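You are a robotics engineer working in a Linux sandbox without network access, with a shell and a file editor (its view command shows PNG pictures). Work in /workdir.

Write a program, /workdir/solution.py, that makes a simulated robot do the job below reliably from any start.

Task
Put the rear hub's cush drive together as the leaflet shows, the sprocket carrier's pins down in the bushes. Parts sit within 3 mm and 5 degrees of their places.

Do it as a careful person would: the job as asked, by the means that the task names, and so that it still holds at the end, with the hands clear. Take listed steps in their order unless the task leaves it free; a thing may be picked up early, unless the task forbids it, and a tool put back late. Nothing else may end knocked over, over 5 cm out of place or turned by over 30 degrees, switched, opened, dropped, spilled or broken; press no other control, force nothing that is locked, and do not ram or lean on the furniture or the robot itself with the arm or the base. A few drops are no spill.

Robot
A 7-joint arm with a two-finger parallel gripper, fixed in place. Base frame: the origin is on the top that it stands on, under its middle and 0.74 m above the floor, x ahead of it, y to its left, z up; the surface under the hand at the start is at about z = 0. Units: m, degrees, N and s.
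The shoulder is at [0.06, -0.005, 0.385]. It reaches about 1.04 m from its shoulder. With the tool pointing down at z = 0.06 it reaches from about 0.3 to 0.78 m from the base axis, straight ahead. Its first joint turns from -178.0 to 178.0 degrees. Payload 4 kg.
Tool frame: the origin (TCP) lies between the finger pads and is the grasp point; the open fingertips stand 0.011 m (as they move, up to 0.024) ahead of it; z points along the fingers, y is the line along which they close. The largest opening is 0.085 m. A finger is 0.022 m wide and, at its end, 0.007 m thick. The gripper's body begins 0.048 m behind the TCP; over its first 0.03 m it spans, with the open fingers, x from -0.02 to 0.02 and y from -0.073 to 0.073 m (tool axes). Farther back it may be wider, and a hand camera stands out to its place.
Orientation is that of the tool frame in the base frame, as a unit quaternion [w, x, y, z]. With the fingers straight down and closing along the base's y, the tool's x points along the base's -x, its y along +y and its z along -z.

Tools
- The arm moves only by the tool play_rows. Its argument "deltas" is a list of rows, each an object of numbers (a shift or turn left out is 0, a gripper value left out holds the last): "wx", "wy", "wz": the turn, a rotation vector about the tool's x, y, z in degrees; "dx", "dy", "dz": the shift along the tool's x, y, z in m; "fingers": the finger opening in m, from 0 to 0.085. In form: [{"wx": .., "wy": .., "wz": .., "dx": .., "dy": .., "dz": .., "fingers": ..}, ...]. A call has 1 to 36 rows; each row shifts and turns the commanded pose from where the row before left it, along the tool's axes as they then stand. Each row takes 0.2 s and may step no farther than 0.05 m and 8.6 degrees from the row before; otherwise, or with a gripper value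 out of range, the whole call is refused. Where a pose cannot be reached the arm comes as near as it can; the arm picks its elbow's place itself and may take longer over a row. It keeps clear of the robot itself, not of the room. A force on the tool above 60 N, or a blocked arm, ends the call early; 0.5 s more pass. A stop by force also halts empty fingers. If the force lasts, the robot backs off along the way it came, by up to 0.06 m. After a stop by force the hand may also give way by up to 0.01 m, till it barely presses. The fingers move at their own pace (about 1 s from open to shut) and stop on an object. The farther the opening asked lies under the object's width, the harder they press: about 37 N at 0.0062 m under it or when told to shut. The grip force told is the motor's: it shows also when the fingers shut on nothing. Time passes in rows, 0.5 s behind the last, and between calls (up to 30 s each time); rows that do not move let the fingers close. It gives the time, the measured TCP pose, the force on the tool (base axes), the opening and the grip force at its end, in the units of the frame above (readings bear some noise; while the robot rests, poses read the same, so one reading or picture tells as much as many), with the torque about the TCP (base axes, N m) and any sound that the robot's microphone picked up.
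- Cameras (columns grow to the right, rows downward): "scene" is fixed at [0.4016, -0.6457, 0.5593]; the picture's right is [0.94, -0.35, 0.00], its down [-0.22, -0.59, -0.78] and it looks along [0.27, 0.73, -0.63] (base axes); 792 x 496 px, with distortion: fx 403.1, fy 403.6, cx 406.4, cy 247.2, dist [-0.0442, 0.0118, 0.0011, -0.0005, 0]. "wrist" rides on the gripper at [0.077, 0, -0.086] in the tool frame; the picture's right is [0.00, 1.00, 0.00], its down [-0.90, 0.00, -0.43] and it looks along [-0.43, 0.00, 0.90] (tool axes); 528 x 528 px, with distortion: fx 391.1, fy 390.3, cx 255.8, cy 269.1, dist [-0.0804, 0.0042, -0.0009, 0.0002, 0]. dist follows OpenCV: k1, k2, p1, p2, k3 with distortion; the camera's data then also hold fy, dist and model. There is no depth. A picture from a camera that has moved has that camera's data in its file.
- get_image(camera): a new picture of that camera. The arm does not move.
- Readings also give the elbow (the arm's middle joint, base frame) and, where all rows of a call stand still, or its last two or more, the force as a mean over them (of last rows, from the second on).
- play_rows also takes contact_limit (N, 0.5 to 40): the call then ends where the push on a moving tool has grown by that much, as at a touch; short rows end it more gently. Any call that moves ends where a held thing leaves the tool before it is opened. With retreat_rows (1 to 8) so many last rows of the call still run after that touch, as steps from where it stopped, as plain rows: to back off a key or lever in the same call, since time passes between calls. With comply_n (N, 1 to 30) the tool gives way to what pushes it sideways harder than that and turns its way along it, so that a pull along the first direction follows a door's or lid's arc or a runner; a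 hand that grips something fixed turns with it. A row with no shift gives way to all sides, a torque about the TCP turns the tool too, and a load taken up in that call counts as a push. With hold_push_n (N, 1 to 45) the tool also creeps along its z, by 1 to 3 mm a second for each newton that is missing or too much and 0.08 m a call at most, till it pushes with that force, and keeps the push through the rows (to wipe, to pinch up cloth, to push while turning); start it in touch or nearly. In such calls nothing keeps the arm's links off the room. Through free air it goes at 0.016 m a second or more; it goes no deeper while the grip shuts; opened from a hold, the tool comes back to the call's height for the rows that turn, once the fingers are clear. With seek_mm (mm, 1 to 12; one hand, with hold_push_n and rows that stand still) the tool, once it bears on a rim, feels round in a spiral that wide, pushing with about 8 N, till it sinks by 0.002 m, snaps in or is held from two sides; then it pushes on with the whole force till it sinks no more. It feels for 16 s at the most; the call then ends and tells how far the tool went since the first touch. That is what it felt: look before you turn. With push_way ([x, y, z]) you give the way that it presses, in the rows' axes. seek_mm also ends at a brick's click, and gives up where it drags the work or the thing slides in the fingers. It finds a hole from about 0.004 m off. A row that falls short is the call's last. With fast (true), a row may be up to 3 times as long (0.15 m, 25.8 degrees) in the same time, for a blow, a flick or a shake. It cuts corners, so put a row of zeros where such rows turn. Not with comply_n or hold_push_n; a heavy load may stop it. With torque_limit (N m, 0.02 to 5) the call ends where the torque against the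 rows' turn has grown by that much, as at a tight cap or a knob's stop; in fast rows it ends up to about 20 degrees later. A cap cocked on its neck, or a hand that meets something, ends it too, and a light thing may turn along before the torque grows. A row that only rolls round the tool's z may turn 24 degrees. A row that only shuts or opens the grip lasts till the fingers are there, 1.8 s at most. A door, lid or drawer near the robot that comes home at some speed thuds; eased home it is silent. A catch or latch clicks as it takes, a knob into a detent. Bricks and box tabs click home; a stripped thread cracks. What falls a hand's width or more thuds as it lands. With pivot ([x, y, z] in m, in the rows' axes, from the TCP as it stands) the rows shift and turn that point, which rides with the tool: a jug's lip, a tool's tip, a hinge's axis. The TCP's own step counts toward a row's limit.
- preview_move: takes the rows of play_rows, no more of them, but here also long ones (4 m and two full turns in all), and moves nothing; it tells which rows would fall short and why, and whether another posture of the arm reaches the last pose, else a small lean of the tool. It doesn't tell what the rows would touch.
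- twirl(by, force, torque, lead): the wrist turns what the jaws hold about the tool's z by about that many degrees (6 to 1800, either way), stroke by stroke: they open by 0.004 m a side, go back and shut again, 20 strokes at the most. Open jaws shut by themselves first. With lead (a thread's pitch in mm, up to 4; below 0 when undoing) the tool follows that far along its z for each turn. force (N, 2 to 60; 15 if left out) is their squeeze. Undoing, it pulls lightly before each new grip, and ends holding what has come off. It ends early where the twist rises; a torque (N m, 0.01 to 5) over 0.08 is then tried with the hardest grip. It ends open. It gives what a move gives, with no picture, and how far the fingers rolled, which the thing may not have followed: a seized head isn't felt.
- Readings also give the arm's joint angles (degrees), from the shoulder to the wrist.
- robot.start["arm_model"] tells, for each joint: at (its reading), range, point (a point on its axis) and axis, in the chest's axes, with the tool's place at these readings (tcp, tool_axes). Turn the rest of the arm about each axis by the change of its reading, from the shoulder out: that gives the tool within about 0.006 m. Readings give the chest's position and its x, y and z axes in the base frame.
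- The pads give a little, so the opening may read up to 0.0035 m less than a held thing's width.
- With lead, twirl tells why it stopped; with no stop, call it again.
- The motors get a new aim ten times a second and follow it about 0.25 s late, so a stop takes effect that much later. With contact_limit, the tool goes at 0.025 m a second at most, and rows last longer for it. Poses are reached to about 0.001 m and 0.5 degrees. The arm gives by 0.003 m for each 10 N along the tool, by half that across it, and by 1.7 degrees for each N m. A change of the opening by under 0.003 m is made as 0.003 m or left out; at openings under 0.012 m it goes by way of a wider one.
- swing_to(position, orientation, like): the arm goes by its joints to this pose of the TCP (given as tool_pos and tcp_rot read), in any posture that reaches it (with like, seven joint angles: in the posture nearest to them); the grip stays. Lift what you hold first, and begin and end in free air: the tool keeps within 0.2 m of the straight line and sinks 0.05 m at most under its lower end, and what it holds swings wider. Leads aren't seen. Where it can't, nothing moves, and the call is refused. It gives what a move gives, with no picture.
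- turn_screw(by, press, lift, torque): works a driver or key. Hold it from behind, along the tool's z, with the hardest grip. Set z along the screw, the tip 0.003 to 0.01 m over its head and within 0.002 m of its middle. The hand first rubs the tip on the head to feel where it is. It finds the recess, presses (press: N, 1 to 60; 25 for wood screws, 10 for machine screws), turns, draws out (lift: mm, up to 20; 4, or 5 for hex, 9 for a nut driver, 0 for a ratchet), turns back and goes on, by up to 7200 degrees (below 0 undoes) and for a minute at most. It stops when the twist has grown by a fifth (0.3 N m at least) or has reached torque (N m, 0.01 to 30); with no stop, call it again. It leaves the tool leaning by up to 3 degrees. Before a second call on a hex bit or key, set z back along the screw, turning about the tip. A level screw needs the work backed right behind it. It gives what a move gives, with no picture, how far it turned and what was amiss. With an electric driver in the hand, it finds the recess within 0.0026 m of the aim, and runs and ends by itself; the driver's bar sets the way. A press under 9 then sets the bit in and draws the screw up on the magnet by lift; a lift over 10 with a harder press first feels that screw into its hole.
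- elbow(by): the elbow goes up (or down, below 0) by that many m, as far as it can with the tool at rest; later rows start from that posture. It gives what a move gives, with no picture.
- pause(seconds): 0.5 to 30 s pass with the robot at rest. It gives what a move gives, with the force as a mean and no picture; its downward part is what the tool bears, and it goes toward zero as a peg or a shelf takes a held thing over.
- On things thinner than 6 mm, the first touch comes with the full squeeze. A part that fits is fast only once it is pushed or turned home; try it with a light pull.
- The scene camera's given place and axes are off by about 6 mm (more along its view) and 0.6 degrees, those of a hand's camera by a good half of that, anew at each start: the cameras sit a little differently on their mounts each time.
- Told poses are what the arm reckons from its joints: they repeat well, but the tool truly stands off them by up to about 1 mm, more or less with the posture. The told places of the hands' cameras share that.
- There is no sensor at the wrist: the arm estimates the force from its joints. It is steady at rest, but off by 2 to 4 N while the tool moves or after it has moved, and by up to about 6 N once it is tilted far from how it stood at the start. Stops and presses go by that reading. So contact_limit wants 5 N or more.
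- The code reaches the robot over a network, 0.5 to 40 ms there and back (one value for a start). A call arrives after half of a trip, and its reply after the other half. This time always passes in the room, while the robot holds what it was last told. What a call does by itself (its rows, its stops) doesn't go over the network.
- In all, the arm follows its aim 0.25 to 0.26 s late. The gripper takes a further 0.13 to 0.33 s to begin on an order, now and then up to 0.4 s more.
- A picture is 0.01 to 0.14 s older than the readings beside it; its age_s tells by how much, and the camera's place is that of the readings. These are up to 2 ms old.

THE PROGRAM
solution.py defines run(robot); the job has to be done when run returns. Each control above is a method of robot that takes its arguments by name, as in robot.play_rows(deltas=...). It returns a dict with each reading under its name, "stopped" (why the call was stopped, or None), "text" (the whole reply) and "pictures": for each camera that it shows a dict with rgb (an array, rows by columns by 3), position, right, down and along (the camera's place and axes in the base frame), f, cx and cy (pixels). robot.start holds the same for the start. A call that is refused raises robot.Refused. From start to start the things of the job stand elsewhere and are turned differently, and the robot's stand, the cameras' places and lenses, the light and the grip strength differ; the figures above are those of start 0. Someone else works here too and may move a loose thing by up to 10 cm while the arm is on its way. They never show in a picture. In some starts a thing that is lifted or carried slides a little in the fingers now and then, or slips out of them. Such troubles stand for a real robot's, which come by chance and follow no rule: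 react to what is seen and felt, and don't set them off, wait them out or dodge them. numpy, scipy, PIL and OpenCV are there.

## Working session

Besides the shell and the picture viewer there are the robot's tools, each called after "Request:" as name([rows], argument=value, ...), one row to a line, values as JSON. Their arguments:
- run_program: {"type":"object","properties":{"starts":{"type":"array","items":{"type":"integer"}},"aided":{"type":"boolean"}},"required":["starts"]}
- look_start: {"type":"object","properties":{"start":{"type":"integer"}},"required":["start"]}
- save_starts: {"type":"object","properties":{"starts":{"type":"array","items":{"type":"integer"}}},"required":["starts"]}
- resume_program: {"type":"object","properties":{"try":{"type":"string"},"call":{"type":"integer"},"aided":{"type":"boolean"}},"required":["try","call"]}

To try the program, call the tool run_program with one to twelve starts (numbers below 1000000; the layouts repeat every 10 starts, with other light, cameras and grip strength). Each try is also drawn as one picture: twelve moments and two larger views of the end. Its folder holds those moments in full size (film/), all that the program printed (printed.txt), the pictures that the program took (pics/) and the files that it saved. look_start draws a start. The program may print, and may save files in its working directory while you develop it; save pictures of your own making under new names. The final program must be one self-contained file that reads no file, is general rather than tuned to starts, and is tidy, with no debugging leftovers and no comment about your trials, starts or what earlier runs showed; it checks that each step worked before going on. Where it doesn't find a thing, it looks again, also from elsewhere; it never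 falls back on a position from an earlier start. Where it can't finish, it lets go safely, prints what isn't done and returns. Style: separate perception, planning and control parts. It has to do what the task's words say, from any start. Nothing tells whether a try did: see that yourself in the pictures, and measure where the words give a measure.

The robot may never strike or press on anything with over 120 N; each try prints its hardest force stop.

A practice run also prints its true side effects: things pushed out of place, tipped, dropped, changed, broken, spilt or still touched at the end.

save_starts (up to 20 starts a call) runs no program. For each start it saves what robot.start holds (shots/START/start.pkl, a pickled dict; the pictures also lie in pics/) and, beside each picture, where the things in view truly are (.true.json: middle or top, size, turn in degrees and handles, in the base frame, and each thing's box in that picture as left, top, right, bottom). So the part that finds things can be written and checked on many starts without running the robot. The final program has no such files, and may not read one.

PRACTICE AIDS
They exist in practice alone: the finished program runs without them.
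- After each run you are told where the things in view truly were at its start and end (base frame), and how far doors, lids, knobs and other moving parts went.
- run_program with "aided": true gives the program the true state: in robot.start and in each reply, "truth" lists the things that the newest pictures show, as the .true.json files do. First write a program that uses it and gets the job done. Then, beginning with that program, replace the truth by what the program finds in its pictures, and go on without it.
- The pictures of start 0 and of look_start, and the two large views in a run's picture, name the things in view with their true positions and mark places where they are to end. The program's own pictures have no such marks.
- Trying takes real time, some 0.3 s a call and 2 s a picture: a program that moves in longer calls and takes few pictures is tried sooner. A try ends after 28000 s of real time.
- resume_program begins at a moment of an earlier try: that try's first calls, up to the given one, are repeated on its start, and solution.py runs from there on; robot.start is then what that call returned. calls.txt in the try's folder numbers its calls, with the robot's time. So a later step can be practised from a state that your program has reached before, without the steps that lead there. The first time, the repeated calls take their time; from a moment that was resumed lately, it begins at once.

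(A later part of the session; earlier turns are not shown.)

View /workdir/runs/002_start8/pics/000_scene.png

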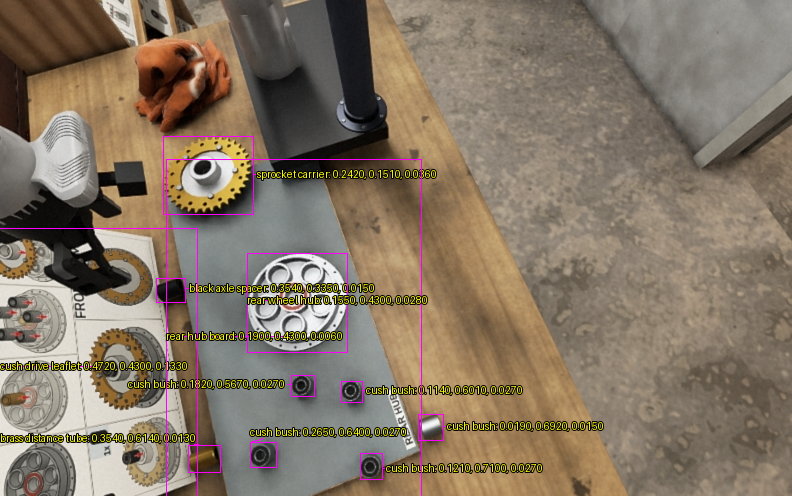

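View /workdir/runs/002_start8/pics/000_wrist.png

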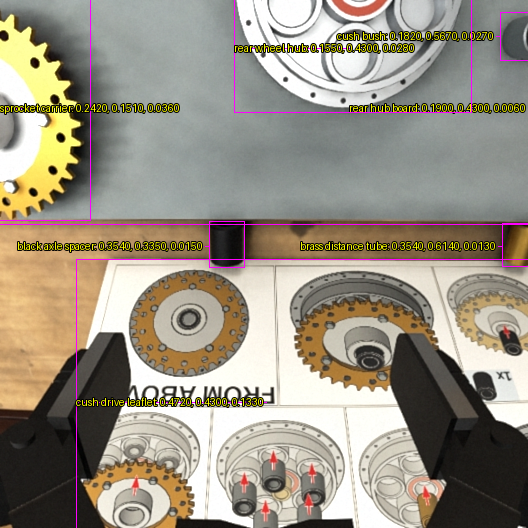

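Request:
save_starts(starts=[10,11,12,13,14,15,16,17,18,19,21,22,23,28,29,38,108,1008,103,1003])

```text
shots/10: start.pkl, pics/000_scene.true.json, pics/000_wrist.true.json
shots/11: start.pkl, pics/000_scene.true.json, pics/000_wrist.true.json
shots/12: start.pkl, pics/000_scene.true.json, pics/000_wrist.true.json
shots/13: start.pkl, pics/000_scene.true.json, pics/000_wrist.true.json
shots/14: start.pkl, pics/000_scene.true.json, pics/000_wrist.true.json
shots/15: start.pkl, pics/000_scene.true.json, pics/000_wrist.true.json
shots/16: start.pkl, pics/000_scene.true.json, pics/000_wrist.true.json
shots/17: start.pkl, pics/000_scene.true.json, pics/000_wrist.true.json
shots/18: start.pkl, pics/000_scene.true.json, pics/000_wrist.true.json
shots/19: start.pkl, pics/000_scene.true.json, pics/000_wrist.true.json
shots/21: start.pkl, pics/000_scene.true.json, pics/000_wrist.true.json
shots/22: start.pkl, pics/000_scene.true.json, pics/000_wrist.true.json
shots/23: start.pkl, pics/000_scene.true.json, pics/000_wrist.true.json
shots/28: start.pkl, pics/000_scene.true.json, pics/000_wrist.true.json
shots/29: start.pkl, pics/000_scene.true.json, pics/000_wrist.true.json
shots/38: start.pkl, pics/000_scene.true.json, pics/000_wrist.true.json
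shots/108: start.pkl, pics/000_scene.true.json, pics/000_wrist.true.json
shots/1008: start.pkl, pics/000_scene.true.json, pics/000_wrist.true.json
shots/103: start.pkl, pics/000_scene.true.json, pics/000_wrist.true.json
shots/1003: start.pkl, pics/000_scene.true.json, pics/000_wrist.true.json
```

```bash
cd /workdir; python3 -c "
import json,pickle,os
for i in [1,11,21,2,12,22,8,18,28,38,108,1008,9,19,29]:
    d=pickle.load(open(f'shots/{i}/start.pkl','rb'))
    w=d['pictures']['wrist']
    print('==',i,d['tool_pos'],d['pictures']['scene']['position'],d['pictures']['scene']['f'],w['f'],w['cx'],w['cy'],w['dist'],w['position']-d['tool_pos'],w['along'])
    print('  ',[ (t['name'][:7],t['centre'],t.get('yaw'),t.get('tilt')) for t in sorted(json.load(open(f'shots/{i}/pics/000_scene.true.json'))['things'],key=lambda t:t['name']) if t['name'][:4] in ('blac','bras','spro') or t.get('tilt',0)>3])
"
```

```text
== 1 [0.2016, 0.4184, 0.295] [ 0.4001 -0.4947  0.7206] 352.5 391.1 255.8 269.1 [-0.0804  0.0042 -0.0009  0.0002  0.    ] [-0.0779  0.      0.0864] [ 0.4314  0.0031 -0.9021]
   [('black a', [0.336, 0.578, 0.03], -8.0, 0), ('brass d', [0.402, 0.596, 0.031], -109.0, 0), ('cush bu', [0.465, 0.703, 0.015], -88.0, 90), ('sprocke', [0.315, 0.209, 0.037], -172.0, 0)]
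== 11 [-0.0099, 0.4597, 0.2834] [0.398  0.4994 0.7172] 389.6 391.1 255.8 269.1 [-0.0804  0.0042 -0.0009  0.0002  0.    ] [-0.077  -0.0007  0.0865] [ 4.312e-01 -8.000e-04 -9.022e-01]
   [('black a', [0.336, 0.578, 0.03], -8.0, 0), ('brass d', [0.402, 0.596, 0.031], -109.0, 0), ('cush bu', [0.465, 0.703, 0.015], -88.0, 90), ('sprocke', [0.315, 0.209, 0.037], -172.0, 0)]
== 21 [0.0913, 0.4382, 0.2964] [0.3995 0.6469 0.5581] 286.7 391.1 255.8 269.1 [-0.0804  0.0042 -0.0009  0.0002  0.    ] [-0.0781 -0.0006  0.0873] [ 0.4265  0.0042 -0.9045]
   [('black a', [0.336, 0.578, 0.03], -8.0, 0), ('brass d', [0.402, 0.596, 0.031], -109.0, 0), ('cush bu', [0.465, 0.703, 0.015], -88.0, 90), ('sprocke', [0.315, 0.209, 0.037], -172.0, 0)]
== 2 [0.4453, 0.2747, 0.2936] [0.2216 0.6486 0.7175] 370.4 391.1 255.8 269.1 [-0.0804  0.0042 -0.0009  0.0002  0.    ] [-0.0758  0.0002  0.0866] [ 4.294e-01 -5.000e-04 -9.031e-01]
   [('black a', [0.366, 0.285, 0.03], -126.0, 0), ('brass d', [0.382, 0.534, 0.031], 87.0, 0), ('cush bu', [0.057, 0.529, 0.015], 93.0, 90), ('cush bu', [0.066, 0.696, 0.015], -89.0, 90), ('cush bu', [0.419, 0.704, 0.015], 87.0, 90), ('sprocke', [0.24, 0.23, 0.037], -90.0, 0)]
== 12 [0.3694, 0.4138, 0.2693] [0.0533 0.6496 0.5582] 324.3 391.1 255.8 269.1 [-0.0804  0.0042 -0.0009  0.0002  0.    ] [-0.0758  0.      0.0866] [ 4.307e-01 -4.000e-04 -9.024e-01]
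   [('black a', [0.366, 0.285, 0.03], -126.0, 0), ('brass d', [0.382, 0.534, 0.031], 87.0, 0), ('cush bu', [0.057, 0.529, 0.015], 93.0, 90), ('cush bu', [0.066, 0.696, 0.015], -89.0, 90), ('cush bu', [0.419, 0.704, 0.015], 87.0, 90), ('sprocke', [0.24, 0.23, 0.037], -90.0, 0)]
== 22 [0.3651, 0.4029, 0.2865] [ 0.2202 -0.4954  0.5594] 415.6 391.1 255.8 269.1 [-0.0804  0.0042 -0.0009  0.0002  0.    ] [-0.0777 -0.001   0.0866] [ 0.4304 -0.0019 -0.9026]
   [('black a', [0.366, 0.285, 0.03], -126.0, 0), ('brass d', [0.382, 0.534, 0.031], 87.0, 0), ('cush bu', [0.057, 0.529, 0.015], 93.0, 90), ('cush bu', [0.066, 0.696, 0.015], -89.0, 90), ('cush bu', [0.419, 0.704, 0.015], 87.0, 90), ('sprocke', [0.24, 0.23, 0.037], -90.0, 0)]
== 8 [0.3023, 0.3632, 0.2576] [0.0492 0.648  0.7176] 423.3 391.1 255.8 269.1 [-0.0804  0.0042 -0.0009  0.0002  0.    ] [-0.0753 -0.0003  0.0871] [ 4.306e-01  1.000e-04 -9.025e-01]
   [('black a', [0.354, 0.335, 0.015], 89.0, 90), ('brass d', [0.354, 0.614, 0.013], 90.0, 90), ('cush bu', [0.019, 0.692, 0.015], 88.0, 90), ('sprocke', [0.242, 0.151, 0.036], 106.0, 2)]
== 18 [0.3047, 0.4505, 0.3247] [0.2186 0.6472 0.5581] 327.1 391.1 255.8 269.1 [-0.0804  0.0042 -0.0009  0.0002  0.    ] [-0.0768 -0.0006  0.0866] [ 0.4309 -0.0012 -0.9024]
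   [('black a', [0.354, 0.335, 0.015], 89.0, 90), ('brass d', [0.354, 0.614, 0.013], 90.0, 90), ('cush bu', [0.019, 0.692, 0.015], 88.0, 90), ('sprocke', [0.242, 0.151, 0.036], 106.0, 2)]
== 28 [-0.1147, 0.4111, 0.2643] [0.3974 0.4988 0.7178] 392.0 391.1 255.8 269.1 [-0.0804  0.0042 -0.0009  0.0002  0.    ] [-0.0759 -0.0006  0.0866] [ 4.298e-01  1.000e-04 -9.029e-01]
   [('black a', [0.354, 0.335, 0.015], 89.0, 90), ('brass d', [0.354, 0.614, 0.013], 90.0, 90), ('cush bu', [0.019, 0.692, 0.015], 88.0, 90), ('sprocke', [0.242, 0.151, 0.036], 106.0, 2)]
== 38 [0.3818, 0.2637, 0.3285] [0.0529 0.6497 0.718 ] 328.5 391.1 255.8 269.1 [-0.0804  0.0042 -0.0009  0.0002  0.    ] [-0.0771 -0.0015  0.0869] [ 4.312e-01  2.000e-04 -9.022e-01]
   [('black a', [0.354, 0.335, 0.015], 89.0, 90), ('brass d', [0.354, 0.614, 0.013], 90.0, 90), ('cush bu', [0.019, 0.692, 0.015], 88.0, 90), ('sprocke', [0.242, 0.151, 0.036], 106.0, 2)]
== 108 [0.0789, 0.4529, 0.3624] [0.3971 0.6495 0.718 ] 400.4 391.1 255.8 269.1 [-0.0804  0.0042 -0.0009  0.0002  0.    ] [-0.0757 -0.0004  0.0869] [ 0.4303  0.     -0.9027]
   [('black a', [0.354, 0.335, 0.015], 89.0, 90), ('brass d', [0.354, 0.614, 0.013], 90.0, 90), ('cush bu', [0.019, 0.692, 0.015], 88.0, 90), ('sprocke', [0.242, 0.151, 0.036], 106.0, 2)]
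== 1008 [-0.1172, 0.5034, 0.2783] [0.2187 0.4983 0.7176] 328.9 391.1 255.8 269.1 [-0.0804  0.0042 -0.0009  0.0002  0.    ] [-0.0776  0.0011  0.0871] [ 0.427  -0.0011 -0.9043]
   [('black a', [0.354, 0.335, 0.015], 89.0, 90), ('brass d', [0.354, 0.614, 0.013], 90.0, 90), ('cush bu', [0.019, 0.692, 0.015], 88.0, 90), ('sprocke', [0.242, 0.151, 0.036], 106.0, 2)]
== 9 [-0.1244, 0.4542, 0.3247] [0.3975 0.5012 0.7179] 285.4 391.1 255.8 269.1 [-0.0804  0.0042 -0.0009  0.0002  0.    ] [-0.077  -0.0013  0.0867] [ 0.4304 -0.     -0.9027]
   [('black a', [0.454, 0.307, 0.015], 89.0, 90), ('brass d', [0.422, 0.539, 0.031], 18.0, 0), ('cush bu', [0.244, 0.807, 0.015], -4.0, 90), ('sprocke', [0.29, 0.28, 0.037], -90.0, 0)]
== 19 [0.1512, 0.4825, 0.3373] [ 0.2166 -0.6465  0.7198] 344.7 391.1 255.8 269.1 [-0.0804  0.0042 -0.0009  0.0002  0.    ] [-0.0761  0.001   0.0866] [ 4.303e-01 -6.000e-04 -9.027e-01]
   [('black a', [0.454, 0.307, 0.015], 89.0, 90), ('brass d', [0.422, 0.539, 0.031], 18.0, 0), ('cush bu', [0.244, 0.807, 0.015], -4.0, 90), ('sprocke', [0.29, 0.28, 0.037], -90.0, 0)]
== 29 [0.4726, 0.2685, 0.3609] [ 0.2173 -0.4963  0.7194] 315.6 391.1 255.8 269.1 [-0.0804  0.0042 -0.0009  0.0002  0.    ] [-0.077   0.0009  0.0867] [ 4.314e-01  1.000e-04 -9.021e-01]
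   [('black a', [0.454, 0.307, 0.015], 89.0, 90), ('brass d', [0.422, 0.539, 0.031], 18.0, 0), ('cush bu', [0.244, 0.807, 0.015], -4.0, 90), ('sprocke', [0.29, 0.28, 0.037], -90.0, 0)]
```

```bash
mkdir -p /workdir/dev; cd /workdir; cat > dev/base.py <<'EOF'
import numpy as np, cv2, pickle, time
from scipy.spatial.transform import Rotation as Rot

def quat_R(q): return Rot.from_quat([q[1],q[2],q[3],q[0]]).as_matrix()
def R_quat(R):
    q=Rot.from_matrix(R).as_quat(); return [q[3],q[0],q[1],q[2]]
DOWN=np.diag([-1.,1.,-1.])
def toolR(yaw,lean=0.):
    """yaw: heading of tool -x (deg); lean>0: fingers point along the heading"""
    return Rot.from_euler('z',yaw,degrees=True).as_matrix()@Rot.from_euler('y',-lean,degrees=True).as_matrix()@DOWN
class Arm:
    def __init__(s,robot):
        s.r=robot; s.last=robot.start; s.shots=[]
    @property
    def p(s): return np.array(s.last['tool_pos'],float)
    @property
    def R(s): return quat_R(s.last['tcp_rot'])
    def rows(s,way,step=0.045,turn=8.0,fingers=None):
        p,R=s.p,s.R; rows=[]
        for (p1,R1) in way:
            p1=np.array(p1,float)
            rv=Rot.from_matrix(R.T@R1).as_rotvec()
            n=max(1,int(np.ceil(max(np.linalg.norm(p1-p)/step,np.degrees(np.linalg.norm(rv))/turn))))
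            d=(p1-p)/n; dR=Rot.from_rotvec(rv/n).as_matrix(); w=np.degrees(rv/n)
            for i in range(n):
                dl=R.T@d
                row=dict(dx=dl[0],dy=dl[1],dz=dl[2],wx=w[0],wy=w[1],wz=w[2])
                if fingers is not None: row['fingers']=fingers
                rows.append({k:float(v) for k,v in row.items()}); R=R@dR
            p,R=p1,R1
        return rows
    def go(s,p,R=None,fingers=None,step=0.045,still=0,**kw):
        R=s.R if R is None else R
        rows=s.rows([(p,R)],step=step,fingers=fingers)+[{}]*still
        while rows:
            s.last=s.r.play_rows(deltas=[r or {'dx':0.} for r in rows[:36]],**kw); rows=rows[36:]
            if s.last['stopped']: print('STOP',s.last['stopped']); break
        return s.last
    def grip(s,w):
        s.last=s.r.play_rows(deltas=[{'fingers':w}]); return s.last
    def err(s,p,R):
        return np.round((s.p-p)*1e3,2), np.round(np.degrees(Rot.from_matrix(s.R@R.T).as_rotvec()),2)
    def shot(s,tag='',cam='wrist'):
        o=s.r.get_image(camera=cam); s.shots.append((tag,o)); return o
    def save(s,name='shots.pkl'): pickle.dump(s.shots,open(name,'wb'))
EOF
cat dev/base.py > solution.py; cat >> solution.py <<'EOF'
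def run(robot):
    a=Arm(robot)
    T={}
    for t in robot.start['truth']: T.setdefault(t['name'],[]).append(t)
    print(robot.start['truth'])
    hub=np.array(T['rear wheel hub'][0]['centre']); car=np.array(T['sprocket carrier'][0]['centre'])
    p=np.array([0.25,0.35,0.3]);R=toolR(0)
    t0=time.time(); o=a.go(p,R); print(time.time()-t0); print(o['text']); print(o.keys(), o['pictures'].keys()); print(a.err(p,R))
    o=a.go(p,R); print(a.err(p,R),o['t'])
    t0=time.time(); o=a.shot('x'); print(time.time()-t0); print(o['text'],o.keys())
    def view(tag,c,yaw,dist,lean=-25.5):
        R=toolR(yaw,lean); cam=np.array([.077,0,-.086]); al=R@np.array([-.43,0,.903])
        p=np.array(c)-al*dist-R@cam
        print(robot.preview_move(deltas=a.rows([(p,R)])[:36])['text'])
        o=a.go(p,R); print(tag,a.err(p,R),o['t'],o['joint angles'],o['wrist_force']); a.shot(tag)
    view('hub',hub+[0,0,.016],60,.20)
    view('hub',hub+[0,0,.016],60,.17,0)
    view('hub',hub+[0,0,.016],60,.19,20)
    a.go(a.p+[0,0,.1])
    view('car',car+[0,0,.016],30,.22,-10)
    view('car',car+[0,0,.016],0,.2,0)
    a.go(a.p+[0,0,.1])
    for b in T['cush bush'][:3]:
        view('bush',b['centre'],70,.2,0)
    a.save()
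EOF
```

```text
(no output)
```

Request:
run_program(starts=[2], aided=true)

```text
start 2: the program ran to its end; ended at 23 s after 29 calls; force stops 0; side effects: none; picture: runs/004_start2/film.png
truly, at the start (base frame, m): brass distance tube middle [0.382, 0.534, 0.031], turned 87.0 degrees; cush bush middle [0.057, 0.529, 0.015], turned 93.0 degrees; cush bush middle [0.066, 0.696, 0.015], turned -89.0 degrees; cush bush middle [0.419, 0.704, 0.015], turned 87.0 degrees; cush bush middle [0.192, 0.59, 0.027], turned 101.0 degrees; cush bush middle [0.263, 0.651, 0.027], turned 27.0 degrees; sprocket carrier middle [0.24, 0.23, 0.037], turned -90.0 degrees; black axle spacer middle [0.366, 0.285, 0.03], turned -126.0 degrees; cush drive leaflet middle [0.513, 0.42, 0.133], turned -90.0 degrees; rear hub board middle [0.24, 0.43, 0.006], turned -90.0 degrees; rear wheel hub middle [0.205, 0.43, 0.028], turned -90.0 degrees
truly, at the end (base frame, m): cush bush middle [0.057, 0.529, 0.015], turned 93.0 degrees; cush bush middle [0.066, 0.696, 0.015], turned -89.0 degrees; cush bush middle [0.419, 0.704, 0.015], turned 87.0 degrees; cush bush middle [0.192, 0.59, 0.027], turned 101.0 degrees; cush bush middle [0.263, 0.651, 0.027], turned 27.0 degrees; sprocket carrier middle [0.24, 0.23, 0.037], turned -90.0 degrees; black axle spacer middle [0.366, 0.285, 0.03], turned -126.0 degrees; rear hub board middle [0.24, 0.43, 0.006], turned -90.0 degrees; rear wheel hub middle [0.205, 0.43, 0.028], turned -90.0 degrees; cush drive leaflet middle [0.513, 0.42, 0.133], turned -90.0 degrees
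: [0.0, 0.012]}, {'name': 'rear wheel hub', 'centre': [0.205, 0.43, 0.028], 'size': [0.168, 0.168, 0.032], 'yaw': -90.0, 'tilt': 0, 'foot_top_z': [0.012, 0.044]}]
1.3663132190704346
t: 2.3
tool_pos: [0.25, 0.3505, 0.3001]
tcp_rot: [0.0, 0.0, 1.0, 0.001]
wrist_force: [0.7, -0.4, -0.3]
moment: [0.27, -0.01, -0.02]
width: 0.0851
gripper_force: 0.0
joint angles: [45.2, 20.6, -21.5, 104.0, 8.8, 57.0, 109.8]
elbow: [0.1671, 0.0989, 0.78]
joints allow a turn about the tool's z of: [210.0, -130.0]
chest position: [0.0, 0.0, 0.3847]
chest axes: [[1.0, 0.0, 0.0], [0.0, 1.0, 0.0], [0.0, 0.0, 1.0]]
dict_keys(['stopped', 'text', 't', 'tool_pos', 'tcp_rot', 'wrist_force', 'moment', 'width', 'gripper_force', 'joint angles', 'elbow', "joints allow a turn about the tool's z of", 'chest position', 'chest axes', 'truth', 'pictures']) dict_keys([])
(array([0. , 0.5, 0.1]), array([0.11, 0.  , 0.  ]))
(array([-0.8, -0.3, -0.2]), array([ 0.11, -0.11,  0.  ])) 3.7
1.3041093349456787
taken dict_keys(['stopped', 'text', 'taken', 'truth', 'pictures'])
every row is in reach
hub (array([ 0.4 , -0.74, -0.06]), array([-0.54,  0.08,  0.02])) 6.1 [54.8, 64.1, -30.6, 65.0, 20.8, 82.5, 156.5] [0.7, -0.9, -0.4]
every row is in reach
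hub (array([-0.35,  0.42,  0.69]), array([0.1 , 0.06, 0.1 ])) 7.4 [50.0, 49.5, -33.2, 103.3, 40.6, 39.6, 133.7] [0.2, -0.3, 0.7]
every row is in reach
hub (array([ 0.04, -0.43, -0.8 ]), array([ 0.3 , -0.06,  0.13])) 9.3 [100.9, 40.9, 34.3, 132.2, 63.1, -17.8, 97.9] [0.7, -1.0, -0.7]
every row is in reach
car (array([ 0.37, -0.02, -0.4 ]), array([ 0.47, -0.13,  0.11])) 13.1 [20.8, 35.0, -37.5, 123.8, 26.2, 39.2, 133.5] [-0.3, 0.0, -1.0]
every row is in reach
car (array([ 0.6, -0.6, -0.4]), array([-0.34,  0.11,  0.  ])) 14.5 [38.9, 29.4, -18.6, 134.6, 28.1, 19.7, 98.0] [0.3, -1.4, 0.7]
every row is in reach
bush (array([1.98, 0.46, 0.3 ]), array([-0.36,  0.31, -0.36])) 18.7 [69.2, 56.1, -37.1, 89.4, 41.0, 49.1, 127.8] [-0.3, -0.5, 0.0]
every row is in reach
bush (array([-1.62, -0.24,  0.2 ]), array([-0.13,  0.19,  0.3 ])) 20.1 [79.4, 74.2, -38.4, 40.2, 38.3, 73.9, 146.2] [0.0, -1.1, -0.9]
would fall short: row 6, 7, 8 (row 6: joint 7 at its end (1 is at the shoulder); short by 0.021 m and 0.0 degrees; no clear posture reaches the last pose from here; it does with the tool turned by [28.0, -10.0, 0.0] degrees about the base axes)
bush (array([-108.52,   -3.34,    1.2 ]), array([ 0.54, -0.18,  0.05])) 22.9 [68.2, 86.4, -56.1, 6.9, 56.0, 89.3, 176.0] [1.4, -0.2, 0.2]
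```

```bash
cd /workdir; ls runs/004_start2 runs/004_start2/pics; cat runs/004_start2/calls.txt | head -12; python3 -c "
import cv2,numpy as np,glob
fs=sorted(glob.glob('runs/004_start2/pics/*wrist.png'))[2:]
ims=[cv2.imread(f) for f in fs][:6]
cv2.imwrite('pics/m1.png',np.vstack([np.hstack(ims[0:3]),np.hstack(ims[3:6])]))
"; cat runs/004_start2/pics/*wrist.json | tail -c 600
```

```text
runs/004_start2:
calls.txt
film
film.png
pics
printed.txt
shots.pkl
solution.py

runs/004_start2/pics:
000_scene.json
000_scene.png
000_wrist.json
000_wrist.png
003_wrist.json
003_wrist.png
007_wrist.json
007_wrist.png
010_wrist.json
010_wrist.png
013_wrist.json
013_wrist.png
018_wrist.json
018_wrist.png
021_wrist.json
021_wrist.png
026_wrist.json
026_wrist.png
029_wrist.json
029_wrist.png
032_wrist.json
032_wrist.png
1 2.3 s play_rows
2 3.7 s play_rows
3 3.8 s get_image
4 3.8 s preview_move
5 6.1 s play_rows
6 6.1 s get_image
7 6.1 s preview_move
8 7.4 s play_rows
9 7.4 s get_image
10 7.5 s preview_move
11 9.3 s play_rows
12 9.3 s get_image
09, 0.0002, 0], "model": "radial", "age_s": 0.098}{"position": [0.0367, 0.6154, 0.1968], "right": [-0.9411, 0.3382, 0.0026], "down": [0.3069, 0.8509, 0.4263], "along": [0.142, 0.4019, -0.9046], "f": 391.1, "cx": 255.8, "cy": 269.1, "fy": 390.3, "dist": [-0.0804, 0.0042, -0.0009, 0.0002, 0], "model": "radial", "age_s": 0.09}{"position": [0.2818, 0.6198, 0.1969], "right": [-0.9392, 0.3436, 0.0017], "down": [0.3096, 0.8445, 0.437], "along": [0.1487, 0.411, -0.8994], "f": 391.1, "cx": 255.8, "cy": 269.1, "fy": 390.3, "dist": [-0.0804, 0.0042, -0.0009, 0.0002, 0], "model": "radial", "age_s": 0.117}
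```

View /workdir/pics/m1.png

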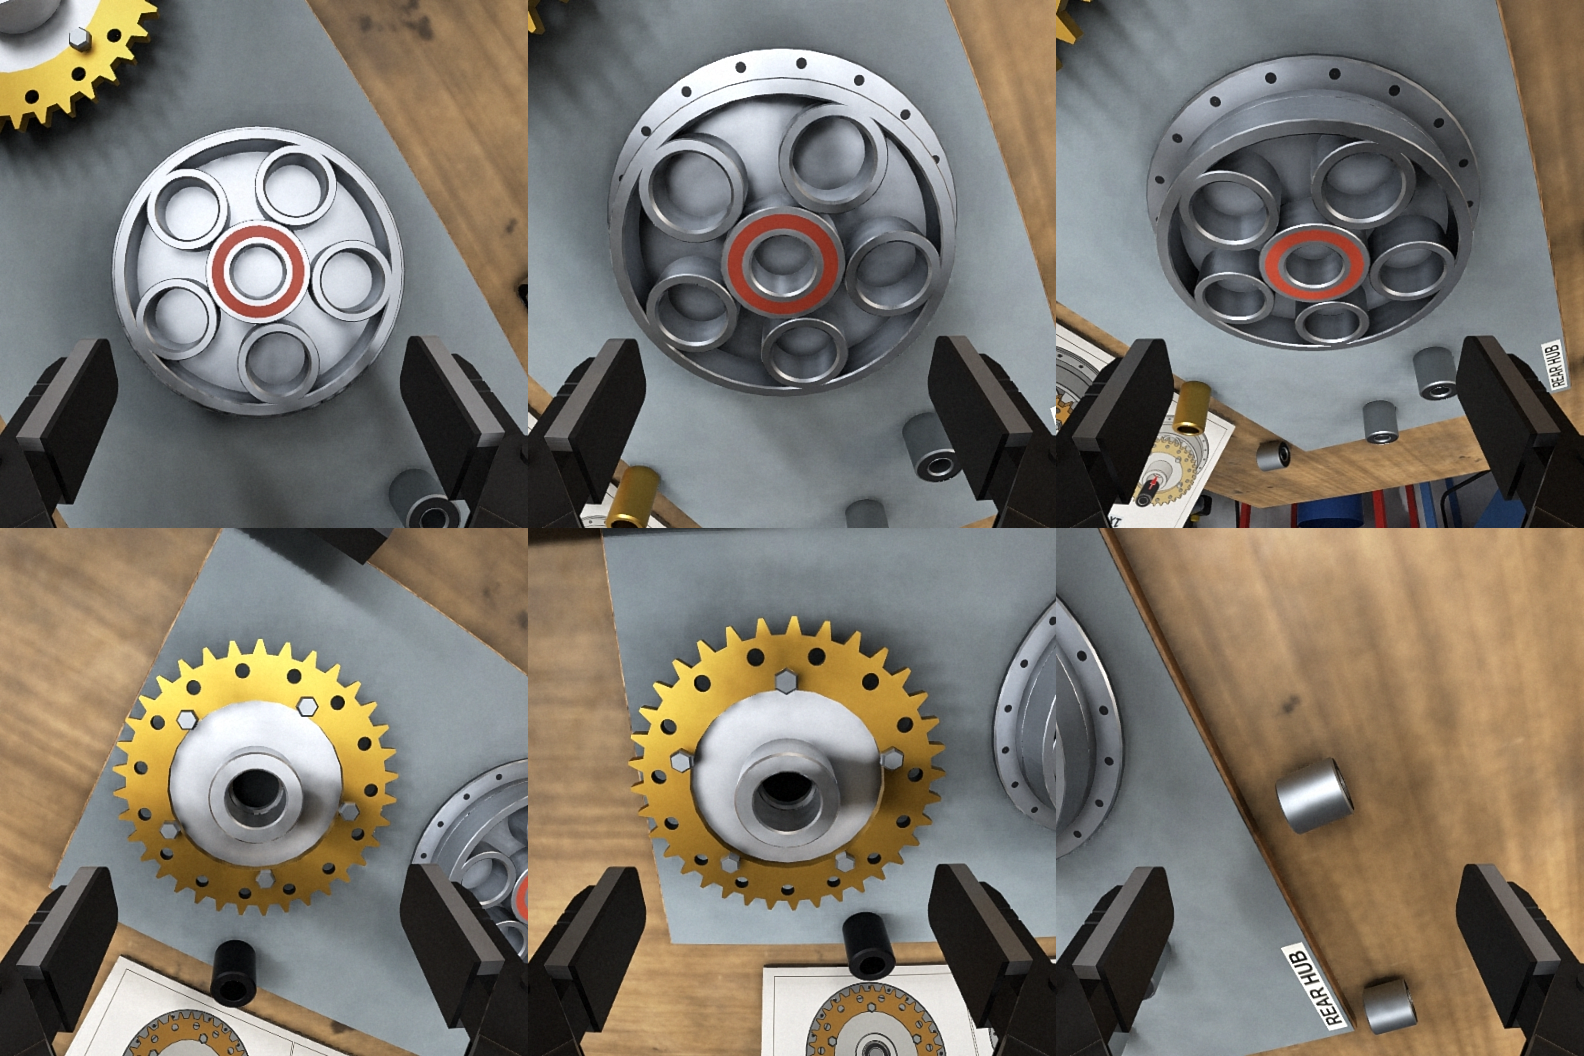

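```bash
cd /workdir; cat dev/base.py > solution.py; cat >> solution.py <<'EOF'
def run(robot):
    a=Arm(robot)
    def show(tag): 
        o=a.last; print(tag,o['t'],o['tool_pos'],o['tcp_rot'],o['wrist_force'],o['moment'],o['width'],o['gripper_force'],o['stopped'])
    p=np.array([0.25,0.40,0.15]);R=toolR(30)
    a.go(p,R); show('go')
    for i in range(2):
        a.last=robot.pause(seconds=0.5); show('pause')
    for i in range(3):
        a.last=robot.play_rows(deltas=[{'dx':0}]); show('zero')
    for i in range(6):
        a.last=robot.play_rows(deltas=[{'dx':0.0003}]); show('x.3')
    for i in range(3):
        a.last=robot.play_rows(deltas=[{'dz':0.01}]); show('z10')
    for i in range(3):
        a.last=robot.play_rows(deltas=[{'dz':-0.01}]); show('z-10')
    for i in range(5):
        a.go(p,R); show('go'); print(a.err(p,R))
    for w in (0.06,0.04,0.03,0.0):
        a.grip(w); show('grip'); a.shot('w')
    # touch the board with closed fingers
    p=np.array([0.33,0.42,0.06]); a.go(p,R); show('over')
    a.go(p-[0,0,.05],R,step=0.004,contact_limit=8); show('touch'); print(a.last['text'])
    a.last=robot.pause(seconds=0.5); show('pause')
    a.last=robot.play_rows(deltas=[{'dx':0}]); show('zero')
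    a.last=robot.play_rows(deltas=[{'dx':0}]*8,hold_push_n=20); show('push'); print(a.last['text'])
    a.last=robot.play_rows(deltas=[{'dx':0}]); show('zero')
    a.last=robot.play_rows(deltas=[{'dz':-0.02}]); show('up20')
    for w in (0.03,0.05,0.085):
        a.go(p,R); a.grip(w)
        a.go(p-[0,0,.05],R,step=0.002,contact_limit=6); show('touch %.3f'%w)
    a.go(p+[0,0,.1],R)
    a.save()
EOF
```

```text
(no output)
```

Request:
run_program(starts=[2])

```text
start 2: the program ran to its end; ended at 53 s after 48 calls; force stops 0; side effects: none; picture: runs/005_start2/film.png
truly, at the start (base frame, m): brass distance tube middle [0.382, 0.534, 0.031], turned 87.0 degrees; cush bush middle [0.057, 0.529, 0.015], turned 93.0 degrees; cush bush middle [0.066, 0.696, 0.015], turned -89.0 degrees; cush bush middle [0.419, 0.704, 0.015], turned 87.0 degrees; cush bush middle [0.192, 0.59, 0.027], turned 101.0 degrees; cush bush middle [0.263, 0.651, 0.027], turned 27.0 degrees; sprocket carrier middle [0.24, 0.23, 0.037], turned -90.0 degrees; black axle spacer middle [0.366, 0.285, 0.03], turned -126.0 degrees; cush drive leaflet middle [0.513, 0.42, 0.133], turned -90.0 degrees; rear hub board middle [0.24, 0.43, 0.006], turned -90.0 degrees; rear wheel hub middle [0.205, 0.43, 0.028], turned -90.0 degrees
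truly, at the end (base frame, m): brass distance tube middle [0.382, 0.534, 0.031], turned 87.0 degrees; cush bush middle [0.057, 0.529, 0.015], turned 93.0 degrees; cush bush middle [0.066, 0.696, 0.015], turned -89.0 degrees; cush bush middle [0.419, 0.704, 0.015], turned 87.0 degrees; cush bush middle [0.192, 0.59, 0.027], turned 101.0 degrees; cush bush middle [0.263, 0.651, 0.027], turned 27.0 degrees; sprocket carrier middle [0.24, 0.23, 0.037], turned -90.0 degrees; black axle spacer middle [0.366, 0.285, 0.03], turned -126.0 degrees; rear hub board middle [0.24, 0.43, 0.006], turned -90.0 degrees; rear wheel hub middle [0.205, 0.43, 0.028], turned -90.0 degrees; cush drive leaflet middle [0.513, 0.42, 0.133], turned -90.0 degrees
0.0, 1.0, 0.0], [0.0, 0.0, 1.0]]
stopped in row 9: the force on the tool changed by as much as was asked; the commanded pose now lies on the row's line, as far along as the tool got
pause 29.2 [0.3303, 0.4196, 0.0359] [0.001, -0.259, 0.966, 0.001] [0.9, 0.3, 0.3] [0.14, -0.16, 0.21] 0.0 23.6 None
zero 29.9 [0.3303, 0.4196, 0.0359] [0.001, -0.259, 0.966, 0.001] [0.9, 0.1, 0.3] [0.15, -0.16, 0.21] 0.0 23.6 None
push 32.0 [0.3303, 0.4196, 0.0358] [0.0, -0.259, 0.966, 0.0] [-2.6, -5.6, 20.5] [0.02, -0.08, 0.18] 0.0 21.7 None
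t: 32.0
tool_pos: [0.3303, 0.4196, 0.0358]
tcp_rot: [0.0, -0.259, 0.966, 0.0]
wrist_force: [-2.6, -5.6, 20.5]
mean force: [-2.3, -5.06, 18.24]
moment: [0.02, -0.08, 0.18]
width: 0.0
gripper_force: 21.7
joint angles: [47.7, 57.3, -15.0, 95.1, 25.1, 30.9, 132.1]
elbow: [0.3019, 0.2581, 0.613]
joints allow a turn about the tool's z of: [360.0, -70.0]
chest position: [-0.0001, -0.0001, 0.3847]
chest axes: [[1.0, 0.0, 0.0002], [0.0, 1.0, 0.0003], [-0.0002, -0.0003, 1.0]]
zero 32.7 [0.3303, 0.4196, 0.0358] [0.001, -0.259, 0.966, 0.0] [-2.7, -5.6, 20.2] [0.01, -0.08, 0.18] 0.0 21.9 None
up20 33.4 [0.3295, 0.4195, 0.0461] [0.0, -0.259, 0.966, 0.001] [-0.1, 0.4, -1.6] [0.04, -0.09, 0.12] 0.0 24.1 None
STOP stopped in row 15: the force on the tool changed by as much as was asked; the commanded pose now lies on the row's line, as far along as the tool got
touch 0.030 38.9 [0.33, 0.4198, 0.0358] [0.0, -0.259, 0.966, 0.001] [-0.6, -0.6, 1.5] [0.21, -0.08, 0.27] 0.0301 0.0 stopped in row 15: the force on the tool changed by as much as was asked; the commanded pose now lies on the row's line, as far along as the tool got
STOP stopped in row 17: the force on the tool changed by as much as was asked; the commanded pose now lies on the row's line, as far along as the tool got
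touch 0.050 44.6 [0.3301, 0.4202, 0.0331] [-0.001, -0.258, 0.966, 0.0] [-0.7, -0.7, 1.3] [0.24, -0.11, 0.12] 0.0499 0.0 stopped in row 17: the force on the tool changed by as much as was asked; the commanded pose now lies on the row's line, as far along as the tool got
STOP stopped in row 21: the force on the tool changed by as much as was asked; the commanded pose now lies on the row's line, as far along as the tool got
touch 0.085 51.5 [0.3301, 0.4205, 0.0231] [0.001, -0.258, 0.966, -0.001] [1.3, -1.5, 1.9] [0.11, 0.18, 0.4] 0.0848 0.0 stopped in row 21: the force on the tool changed by as much as was asked; the commanded pose now lies on the row's line, as far along as the tool got
```

```bash
cd /workdir; cat $(ls -d runs/* | tail -1)/printed.txt | grep -v -E "^(chest|elbow|joint)"
```

```text
go 2.7 [0.2503, 0.3993, 0.1498] [0.0, -0.258, 0.966, 0.001] [0.9, -1.1, 0.2] [0.39, 0.18, 0.14] 0.0851 0.0 None
pause 3.7 [0.2503, 0.3993, 0.1499] [0.0, -0.258, 0.966, 0.001] [0.7, -1.1, 0.2] [0.4, 0.16, 0.13] 0.0851 0.1 None
pause 4.7 [0.2503, 0.3993, 0.1499] [0.0, -0.258, 0.966, 0.001] [0.9, -1.1, 0.1] [0.4, 0.18, 0.14] 0.0851 0.1 None
zero 6.2 [0.2497, 0.4, 0.1499] [0.0, -0.258, 0.966, 0.001] [1.5, -0.9, 0.2] [0.36, 0.31, 0.15] 0.0851 0.1 None
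zero 6.9 [0.2498, 0.3999, 0.1497] [0.0, -0.258, 0.966, 0.001] [1.6, -0.8, 0.4] [0.35, 0.32, 0.14] 0.0851 0.0 None
zero 7.6 [0.2498, 0.3999, 0.1498] [0.0, -0.258, 0.966, 0.001] [1.5, -0.9, 0.3] [0.36, 0.3, 0.13] 0.0851 0.1 None
x.3 8.3 [0.2498, 0.3999, 0.1498] [0.0, -0.258, 0.966, 0.001] [1.5, -0.9, 0.2] [0.37, 0.3, 0.14] 0.0851 0.0 None
x.3 9.0 [0.2498, 0.3999, 0.1498] [0.0, -0.258, 0.966, 0.001] [1.5, -0.8, 0.3] [0.36, 0.32, 0.15] 0.0851 0.0 None
x.3 9.7 [0.2497, 0.3999, 0.1498] [0.0, -0.258, 0.966, 0.001] [1.7, -0.9, 0.3] [0.37, 0.33, 0.15] 0.0851 0.1 None
x.3 10.4 [0.2491, 0.3991, 0.1499] [0.0, -0.258, 0.966, 0.001] [0.9, -0.3, 0.9] [0.27, 0.23, 0.14] 0.0851 0.1 None
x.3 11.1 [0.2491, 0.3991, 0.15] [0.0, -0.258, 0.966, 0.001] [0.7, -0.3, 0.8] [0.28, 0.2, 0.14] 0.0851 0.0 None
x.3 11.8 [0.2491, 0.3991, 0.1499] [0.0, -0.258, 0.966, 0.001] [0.9, -0.2, 0.9] [0.26, 0.23, 0.14] 0.0851 0.0 None
z10 12.6 [0.2489, 0.3992, 0.14] [0.0, -0.259, 0.966, 0.001] [-0.2, -1.0, 1.2] [0.32, 0.15, 0.06] 0.0851 0.0 None
z10 13.4 [0.2485, 0.3993, 0.1304] [0.0, -0.258, 0.966, 0.001] [0.9, -0.9, 0.0] [0.2, 0.23, -0.03] 0.0851 0.1 None
z10 14.1 [0.248, 0.3987, 0.1198] [0.0, -0.258, 0.966, 0.001] [-0.7, -1.0, 1.1] [0.3, 0.07, 0.04] 0.0851 0.1 None
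z-10 14.8 [0.2486, 0.3996, 0.1302] [0.0, -0.258, 0.966, 0.002] [0.5, -1.2, -2.1] [0.15, 0.21, -0.04] 0.0851 0.0 None
z-10 15.6 [0.2484, 0.3992, 0.1406] [0.0, -0.258, 0.966, 0.002] [-0.6, -1.2, -1.0] [0.32, 0.0, 0.09] 0.0851 0.1 None
z-10 16.3 [0.2487, 0.3994, 0.1502] [0.001, -0.258, 0.966, 0.001] [-0.1, -1.2, -0.7] [0.3, -0.06, 0.16] 0.0851 0.2 None
go 17.0 [0.2496, 0.4002, 0.1501] [0.0, -0.258, 0.966, 0.001] [-0.3, 0.0, -1.0] [0.09, -0.15, 0.09] 0.0851 0.1 None
(array([-0.4,  0.2,  0.1]), array([ 0.11,  0.03, -0.09]))
go 17.7 [0.2504, 0.3993, 0.1498] [-0.004, -0.258, 0.966, -0.002] [-0.7, 1.0, -1.0] [0.02, -0.13, 0.15] 0.0851 0.1 None
(array([ 0.4, -0.7, -0.2]), array([-0.34,  0.38, -0.09]))
go 18.4 [0.2495, 0.4001, 0.1497] [0.0, -0.262, 0.965, 0.001] [1.3, -0.8, -0.3] [0.27, 0.16, 0.09] 0.0851 0.1 None
(array([-0.5,  0.1, -0.3]), array([0.11, 0.03, 0.38]))
go 19.1 [0.2505, 0.4002, 0.1507] [0.003, -0.259, 0.966, -0.003] [-0.7, -1.1, -0.9] [0.32, -0.08, -0.02] 0.0851 0.1 None
(array([0.5, 0.2, 0.7]), array([-0.24, -0.42,  0.02]))
go 19.8 [0.2493, 0.4003, 0.15] [0.0, -0.258, 0.966, 0.001] [1.1, -1.7, -0.5] [0.45, 0.19, 0.06] 0.0851 0.0 None
(array([-0.7,  0.3,  0. ]), array([ 0.11,  0.03, -0.09]))
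grip 21.1 [0.2493, 0.4003, 0.15] [0.0, -0.259, 0.966, 0.001] [1.1, -1.7, -0.5] [0.45, 0.17, 0.06] 0.0605 0.1 None
grip 22.4 [0.2493, 0.4003, 0.15] [0.0, -0.258, 0.966, 0.001] [1.0, -1.6, -0.5] [0.42, 0.18, 0.06] 0.0403 0.1 None
grip 23.4 [0.2493, 0.4003, 0.15] [0.0, -0.259, 0.966, 0.001] [1.2, -1.5, -0.3] [0.43, 0.2, 0.06] 0.0304 0.1 None
grip 24.7 [0.2493, 0.4003, 0.1499] [0.0, -0.259, 0.966, 0.001] [1.2, -1.6, -0.3] [0.42, 0.2, 0.06] 0.0 23.3 None
over 25.8 [0.331, 0.4199, 0.0595] [-0.001, -0.259, 0.966, 0.001] [-0.9, -1.9, 0.7] [0.29, -0.08, 0.18] 0.0 23.6 None
STOP stopped in row 9: the force on the tool changed by as much as was asked; the commanded pose now lies on the row's line, as far along as the tool got
touch 28.1 [0.3299, 0.4191, 0.0358] [0.0, -0.258, 0.966, 0.001] [0.6, 0.7, 2.0] [-0.11, -0.03, 0.23] 0.0 22.4 stopped in row 9: the force on the tool changed by as much as was asked; the commanded pose now lies on the row's line, as far along as the tool got
t: 28.1
tool_pos: [0.3299, 0.4191, 0.0358]
tcp_rot: [0.0, -0.258, 0.966, 0.001]
wrist_force: [0.6, 0.7, 2.0]
moment: [-0.11, -0.03, 0.23]
width: 0.0
gripper_force: 22.4
stopped in row 9: the force on the tool changed by as much as was asked; the commanded pose now lies on the row's line, as far along as the tool got
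pause 29.2 [0.3303, 0.4196, 0.0359] [0.001, -0.259, 0.966, 0.001] [0.9, 0.3, 0.3] [0.14, -0.16, 0.21] 0.0 23.6 None
zero 29.9 [0.3303, 0.4196, 0.0359] [0.001, -0.259, 0.966, 0.001] [0.9, 0.1, 0.3] [0.15, -0.16, 0.21] 0.0 23.6 None
push 32.0 [0.3303, 0.4196, 0.0358] [0.0, -0.259, 0.966, 0.0] [-2.6, -5.6, 20.5] [0.02, -0.08, 0.18] 0.0 21.7 None
t: 32.0
tool_pos: [0.3303, 0.4196, 0.0358]
tcp_rot: [0.0, -0.259, 0.966, 0.0]
wrist_force: [-2.6, -5.6, 20.5]
mean force: [-2.3, -5.06, 18.24]
moment: [0.02, -0.08, 0.18]
width: 0.0
gripper_force: 21.7
zero 32.7 [0.3303, 0.4196, 0.0358] [0.001, -0.259, 0.966, 0.0] [-2.7, -5.6, 20.2] [0.01, -0.08, 0.18] 0.0 21.9 None
up20 33.4 [0.3295, 0.4195, 0.0461] [0.0, -0.259, 0.966, 0.001] [-0.1, 0.4, -1.6] [0.04, -0.09, 0.12] 0.0 24.1 None
STOP stopped in row 15: the force on the tool changed by as much as was asked; the commanded pose now lies on the row's line, as far along as the tool got
touch 0.030 38.9 [0.33, 0.4198, 0.0358] [0.0, -0.259, 0.966, 0.001] [-0.6, -0.6, 1.5] [0.21, -0.08, 0.27] 0.0301 0.0 stopped in row 15: the force on the tool changed by as much as was asked; the commanded pose now lies on the row's line, as far along as the tool got
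STOP stopped in row 17: the force on the tool changed by as much as was asked; the commanded pose now lies on the row's line, as far along as the tool got
touch 0.050 44.6 [0.3301, 0.4202, 0.0331] [-0.001, -0.258, 0.966, 0.0] [-0.7, -0.7, 1.3] [0.24, -0.11, 0.12] 0.0499 0.0 stopped in row 17: the force on the tool changed by as much as was asked; the commanded pose now lies on the row's line, as far along as the tool got
STOP stopped in row 21: the force on the tool changed by as much as was asked; the commanded pose now lies on the row's line, as far along as the tool got
touch 0.085 51.5 [0.3301, 0.4205, 0.0231] [0.001, -0.258, 0.966, -0.001] [1.3, -1.5, 1.9] [0.11, 0.18, 0.4] 0.0848 0.0 stopped in row 21: the force on the tool changed by as much as was asked; the commanded pose now lies on the row's line, as far along as the tool got
```

```bash
cd /workdir
cat > dev/base.py <<'EOF'
import numpy as np, cv2, pickle, time
from scipy.spatial.transform import Rotation as Rot

def quat_R(q): return Rot.from_quat([q[1],q[2],q[3],q[0]]).as_matrix()
DOWN=np.diag([-1.,1.,-1.])
def toolR(yaw,lean=0.,roll=0.):
    """yaw: heading of tool -x (deg); lean>0: fingers point along the heading"""
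    return Rot.from_euler('ZXY',[yaw,roll,-lean],degrees=True).as_matrix()@DOWN
class Arm:
    def __init__(s,robot):
        s.r=robot; s.last=robot.start; s.shots=[]; s.cp=s.p; s.cR=s.R; s.ang=np.zeros(3)
    @property
    def p(s): return np.array(s.last['tool_pos'],float)
    @property
    def R(s): return quat_R(s.last['tcp_rot'])
    def go(s,p,ang=None,fingers=None,step=0.04,still=0,**kw):
        p=np.array(p,float); ang=s.ang if ang is None else np.array(list(ang)+[0]*(3-len(ang)),float)
        n=max(1,int(np.ceil(max(np.linalg.norm(p-s.cp)/step,np.linalg.norm(ang-s.ang)/7))))
        rows=[];p0,a0=s.cp,s.ang
        for i in range(1,n+1):
            p1=p0+(p-p0)*i/n; R1=toolR(*(a0+(ang-a0)*i/n))
            d=s.cR.T@(p1-s.cp); w=np.degrees(Rot.from_matrix(s.cR.T@R1).as_rotvec())
            row=dict(dx=d[0],dy=d[1],dz=d[2],wx=w[0],wy=w[1],wz=w[2])
            if fingers is not None: row['fingers']=fingers
            rows.append({k:float(v) for k,v in row.items()}); s.cp,s.cR=p1,R1
        s.ang=ang; rows+=[{'dx':0.}]*still
        while rows:
            s.last=s.r.play_rows(deltas=rows[:36],**kw); rows=rows[36:]
            if s.last['stopped']:
                print('STOP',s.last['stopped'][:90]); u=(p-p0)/max(np.linalg.norm(p-p0),1e-9); s.cp=p0+u*((s.p-p0)@u); break
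        return s.last
    def grip(s,w):
        s.last=s.r.play_rows(deltas=[{'fingers':w}]); return s.last
    def err(s):
        return np.round((s.p-s.cp)*1e3,2), np.round(np.degrees(Rot.from_matrix(s.R@s.cR.T).as_rotvec()),2)
    def show(s,tag):
        o=s.last; print(tag,o['t'],o['tool_pos'],*s.err(),'F',o['wrist_force'],'M',o['moment'],'w',o['width'],o['gripper_force'],o['joint angles'])
    def shot(s,tag='',cam='wrist'):
        o=s.r.get_image(camera=cam); s.shots.append((tag,o['pictures'][cam],{k:v for k,v in s.last.items() if k not in('pictures','text')},o.get('truth'))); return o
    def view(s,tag,c,yaw,dist,lean=-25.5,roll=0):
        R=toolR(yaw,lean,roll); cam=np.array([.077,0,-.086]); al=R@np.array([-.43,0,.903])
        s.go(np.array(c)-al*dist-R@cam,(yaw,lean,roll),still=1); s.show(tag); return s.shot(tag)
    def save(s,name='shots.pkl'): pickle.dump(s.shots,open(name,'wb'))
EOF
cat dev/base.py > solution.py; cat >> solution.py <<'EOF'
def run(robot):
    a=Arm(robot)
    T={}
    for t in robot.start['truth']: T.setdefault(t['name'],[]).append(t)
    hub=np.array([.205,.43,.044]); car=np.array([.24,.23,.04])
    a.go(a.cp+[0,0,.05]); a.go([.25,.4,.3])
    for yaw,d,lean,roll in [(0,.2,-25,0),(0,.2,0,0),(-45,.25,-40,0),(-90,.2,0,0),(-90,.2,-25,0),(-110,.35,-25,0),(-135,.2,-25,20),(-180,.2,0,0),(-180,.2,-25,0),(-180,.22,-25,-20),(-225,.2,-10,0),(-225,.25,-40,0)]:
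        a.view('hub',hub,yaw,d,lean,roll)
    a.go(a.cp+[0,0,.1])
    for yaw,d,lean,roll in [(-200,.22,-10,0),(-150,.22,0,0),(-120,.22,-15,0),(-90,.22,10,0),(-90,.22,30,0),(-45,.22,0,0),(0,.22,-15,0)]:
        a.view('car',car,yaw,d,lean,roll)
    a.go(a.cp+[0,0,.1])
    a.go([.23,.6,.2],(-90,0))
    for w in (0.085,0.03):
        a.grip(w)
        for yaw in (-90,-135,-180):
            a.go([.25,.52,.3],(yaw,-20)); a.shot('hand','scene')
    a.grip(.085)
    for yaw,lean in ((-90,0),(-90,-25)):
        a.view('bush',[.192,.59,.03],yaw,.16,lean)
    a.go(a.cp+[0,0,.1])
    for yaw,lean in ((0,10),(-180,10)):
        a.view('lying',[.057,.529,.015],yaw,.17,lean); a.go(a.cp+[0,0,.1])
    a.go([.2,.45,.3],(-110,-25))
    a.view('over',[.24,.5,.0],-110,.55)
    a.view('over',[.24,.62,.0],-110,.38)
    a.save()
EOF
```

```text
(no output)
```

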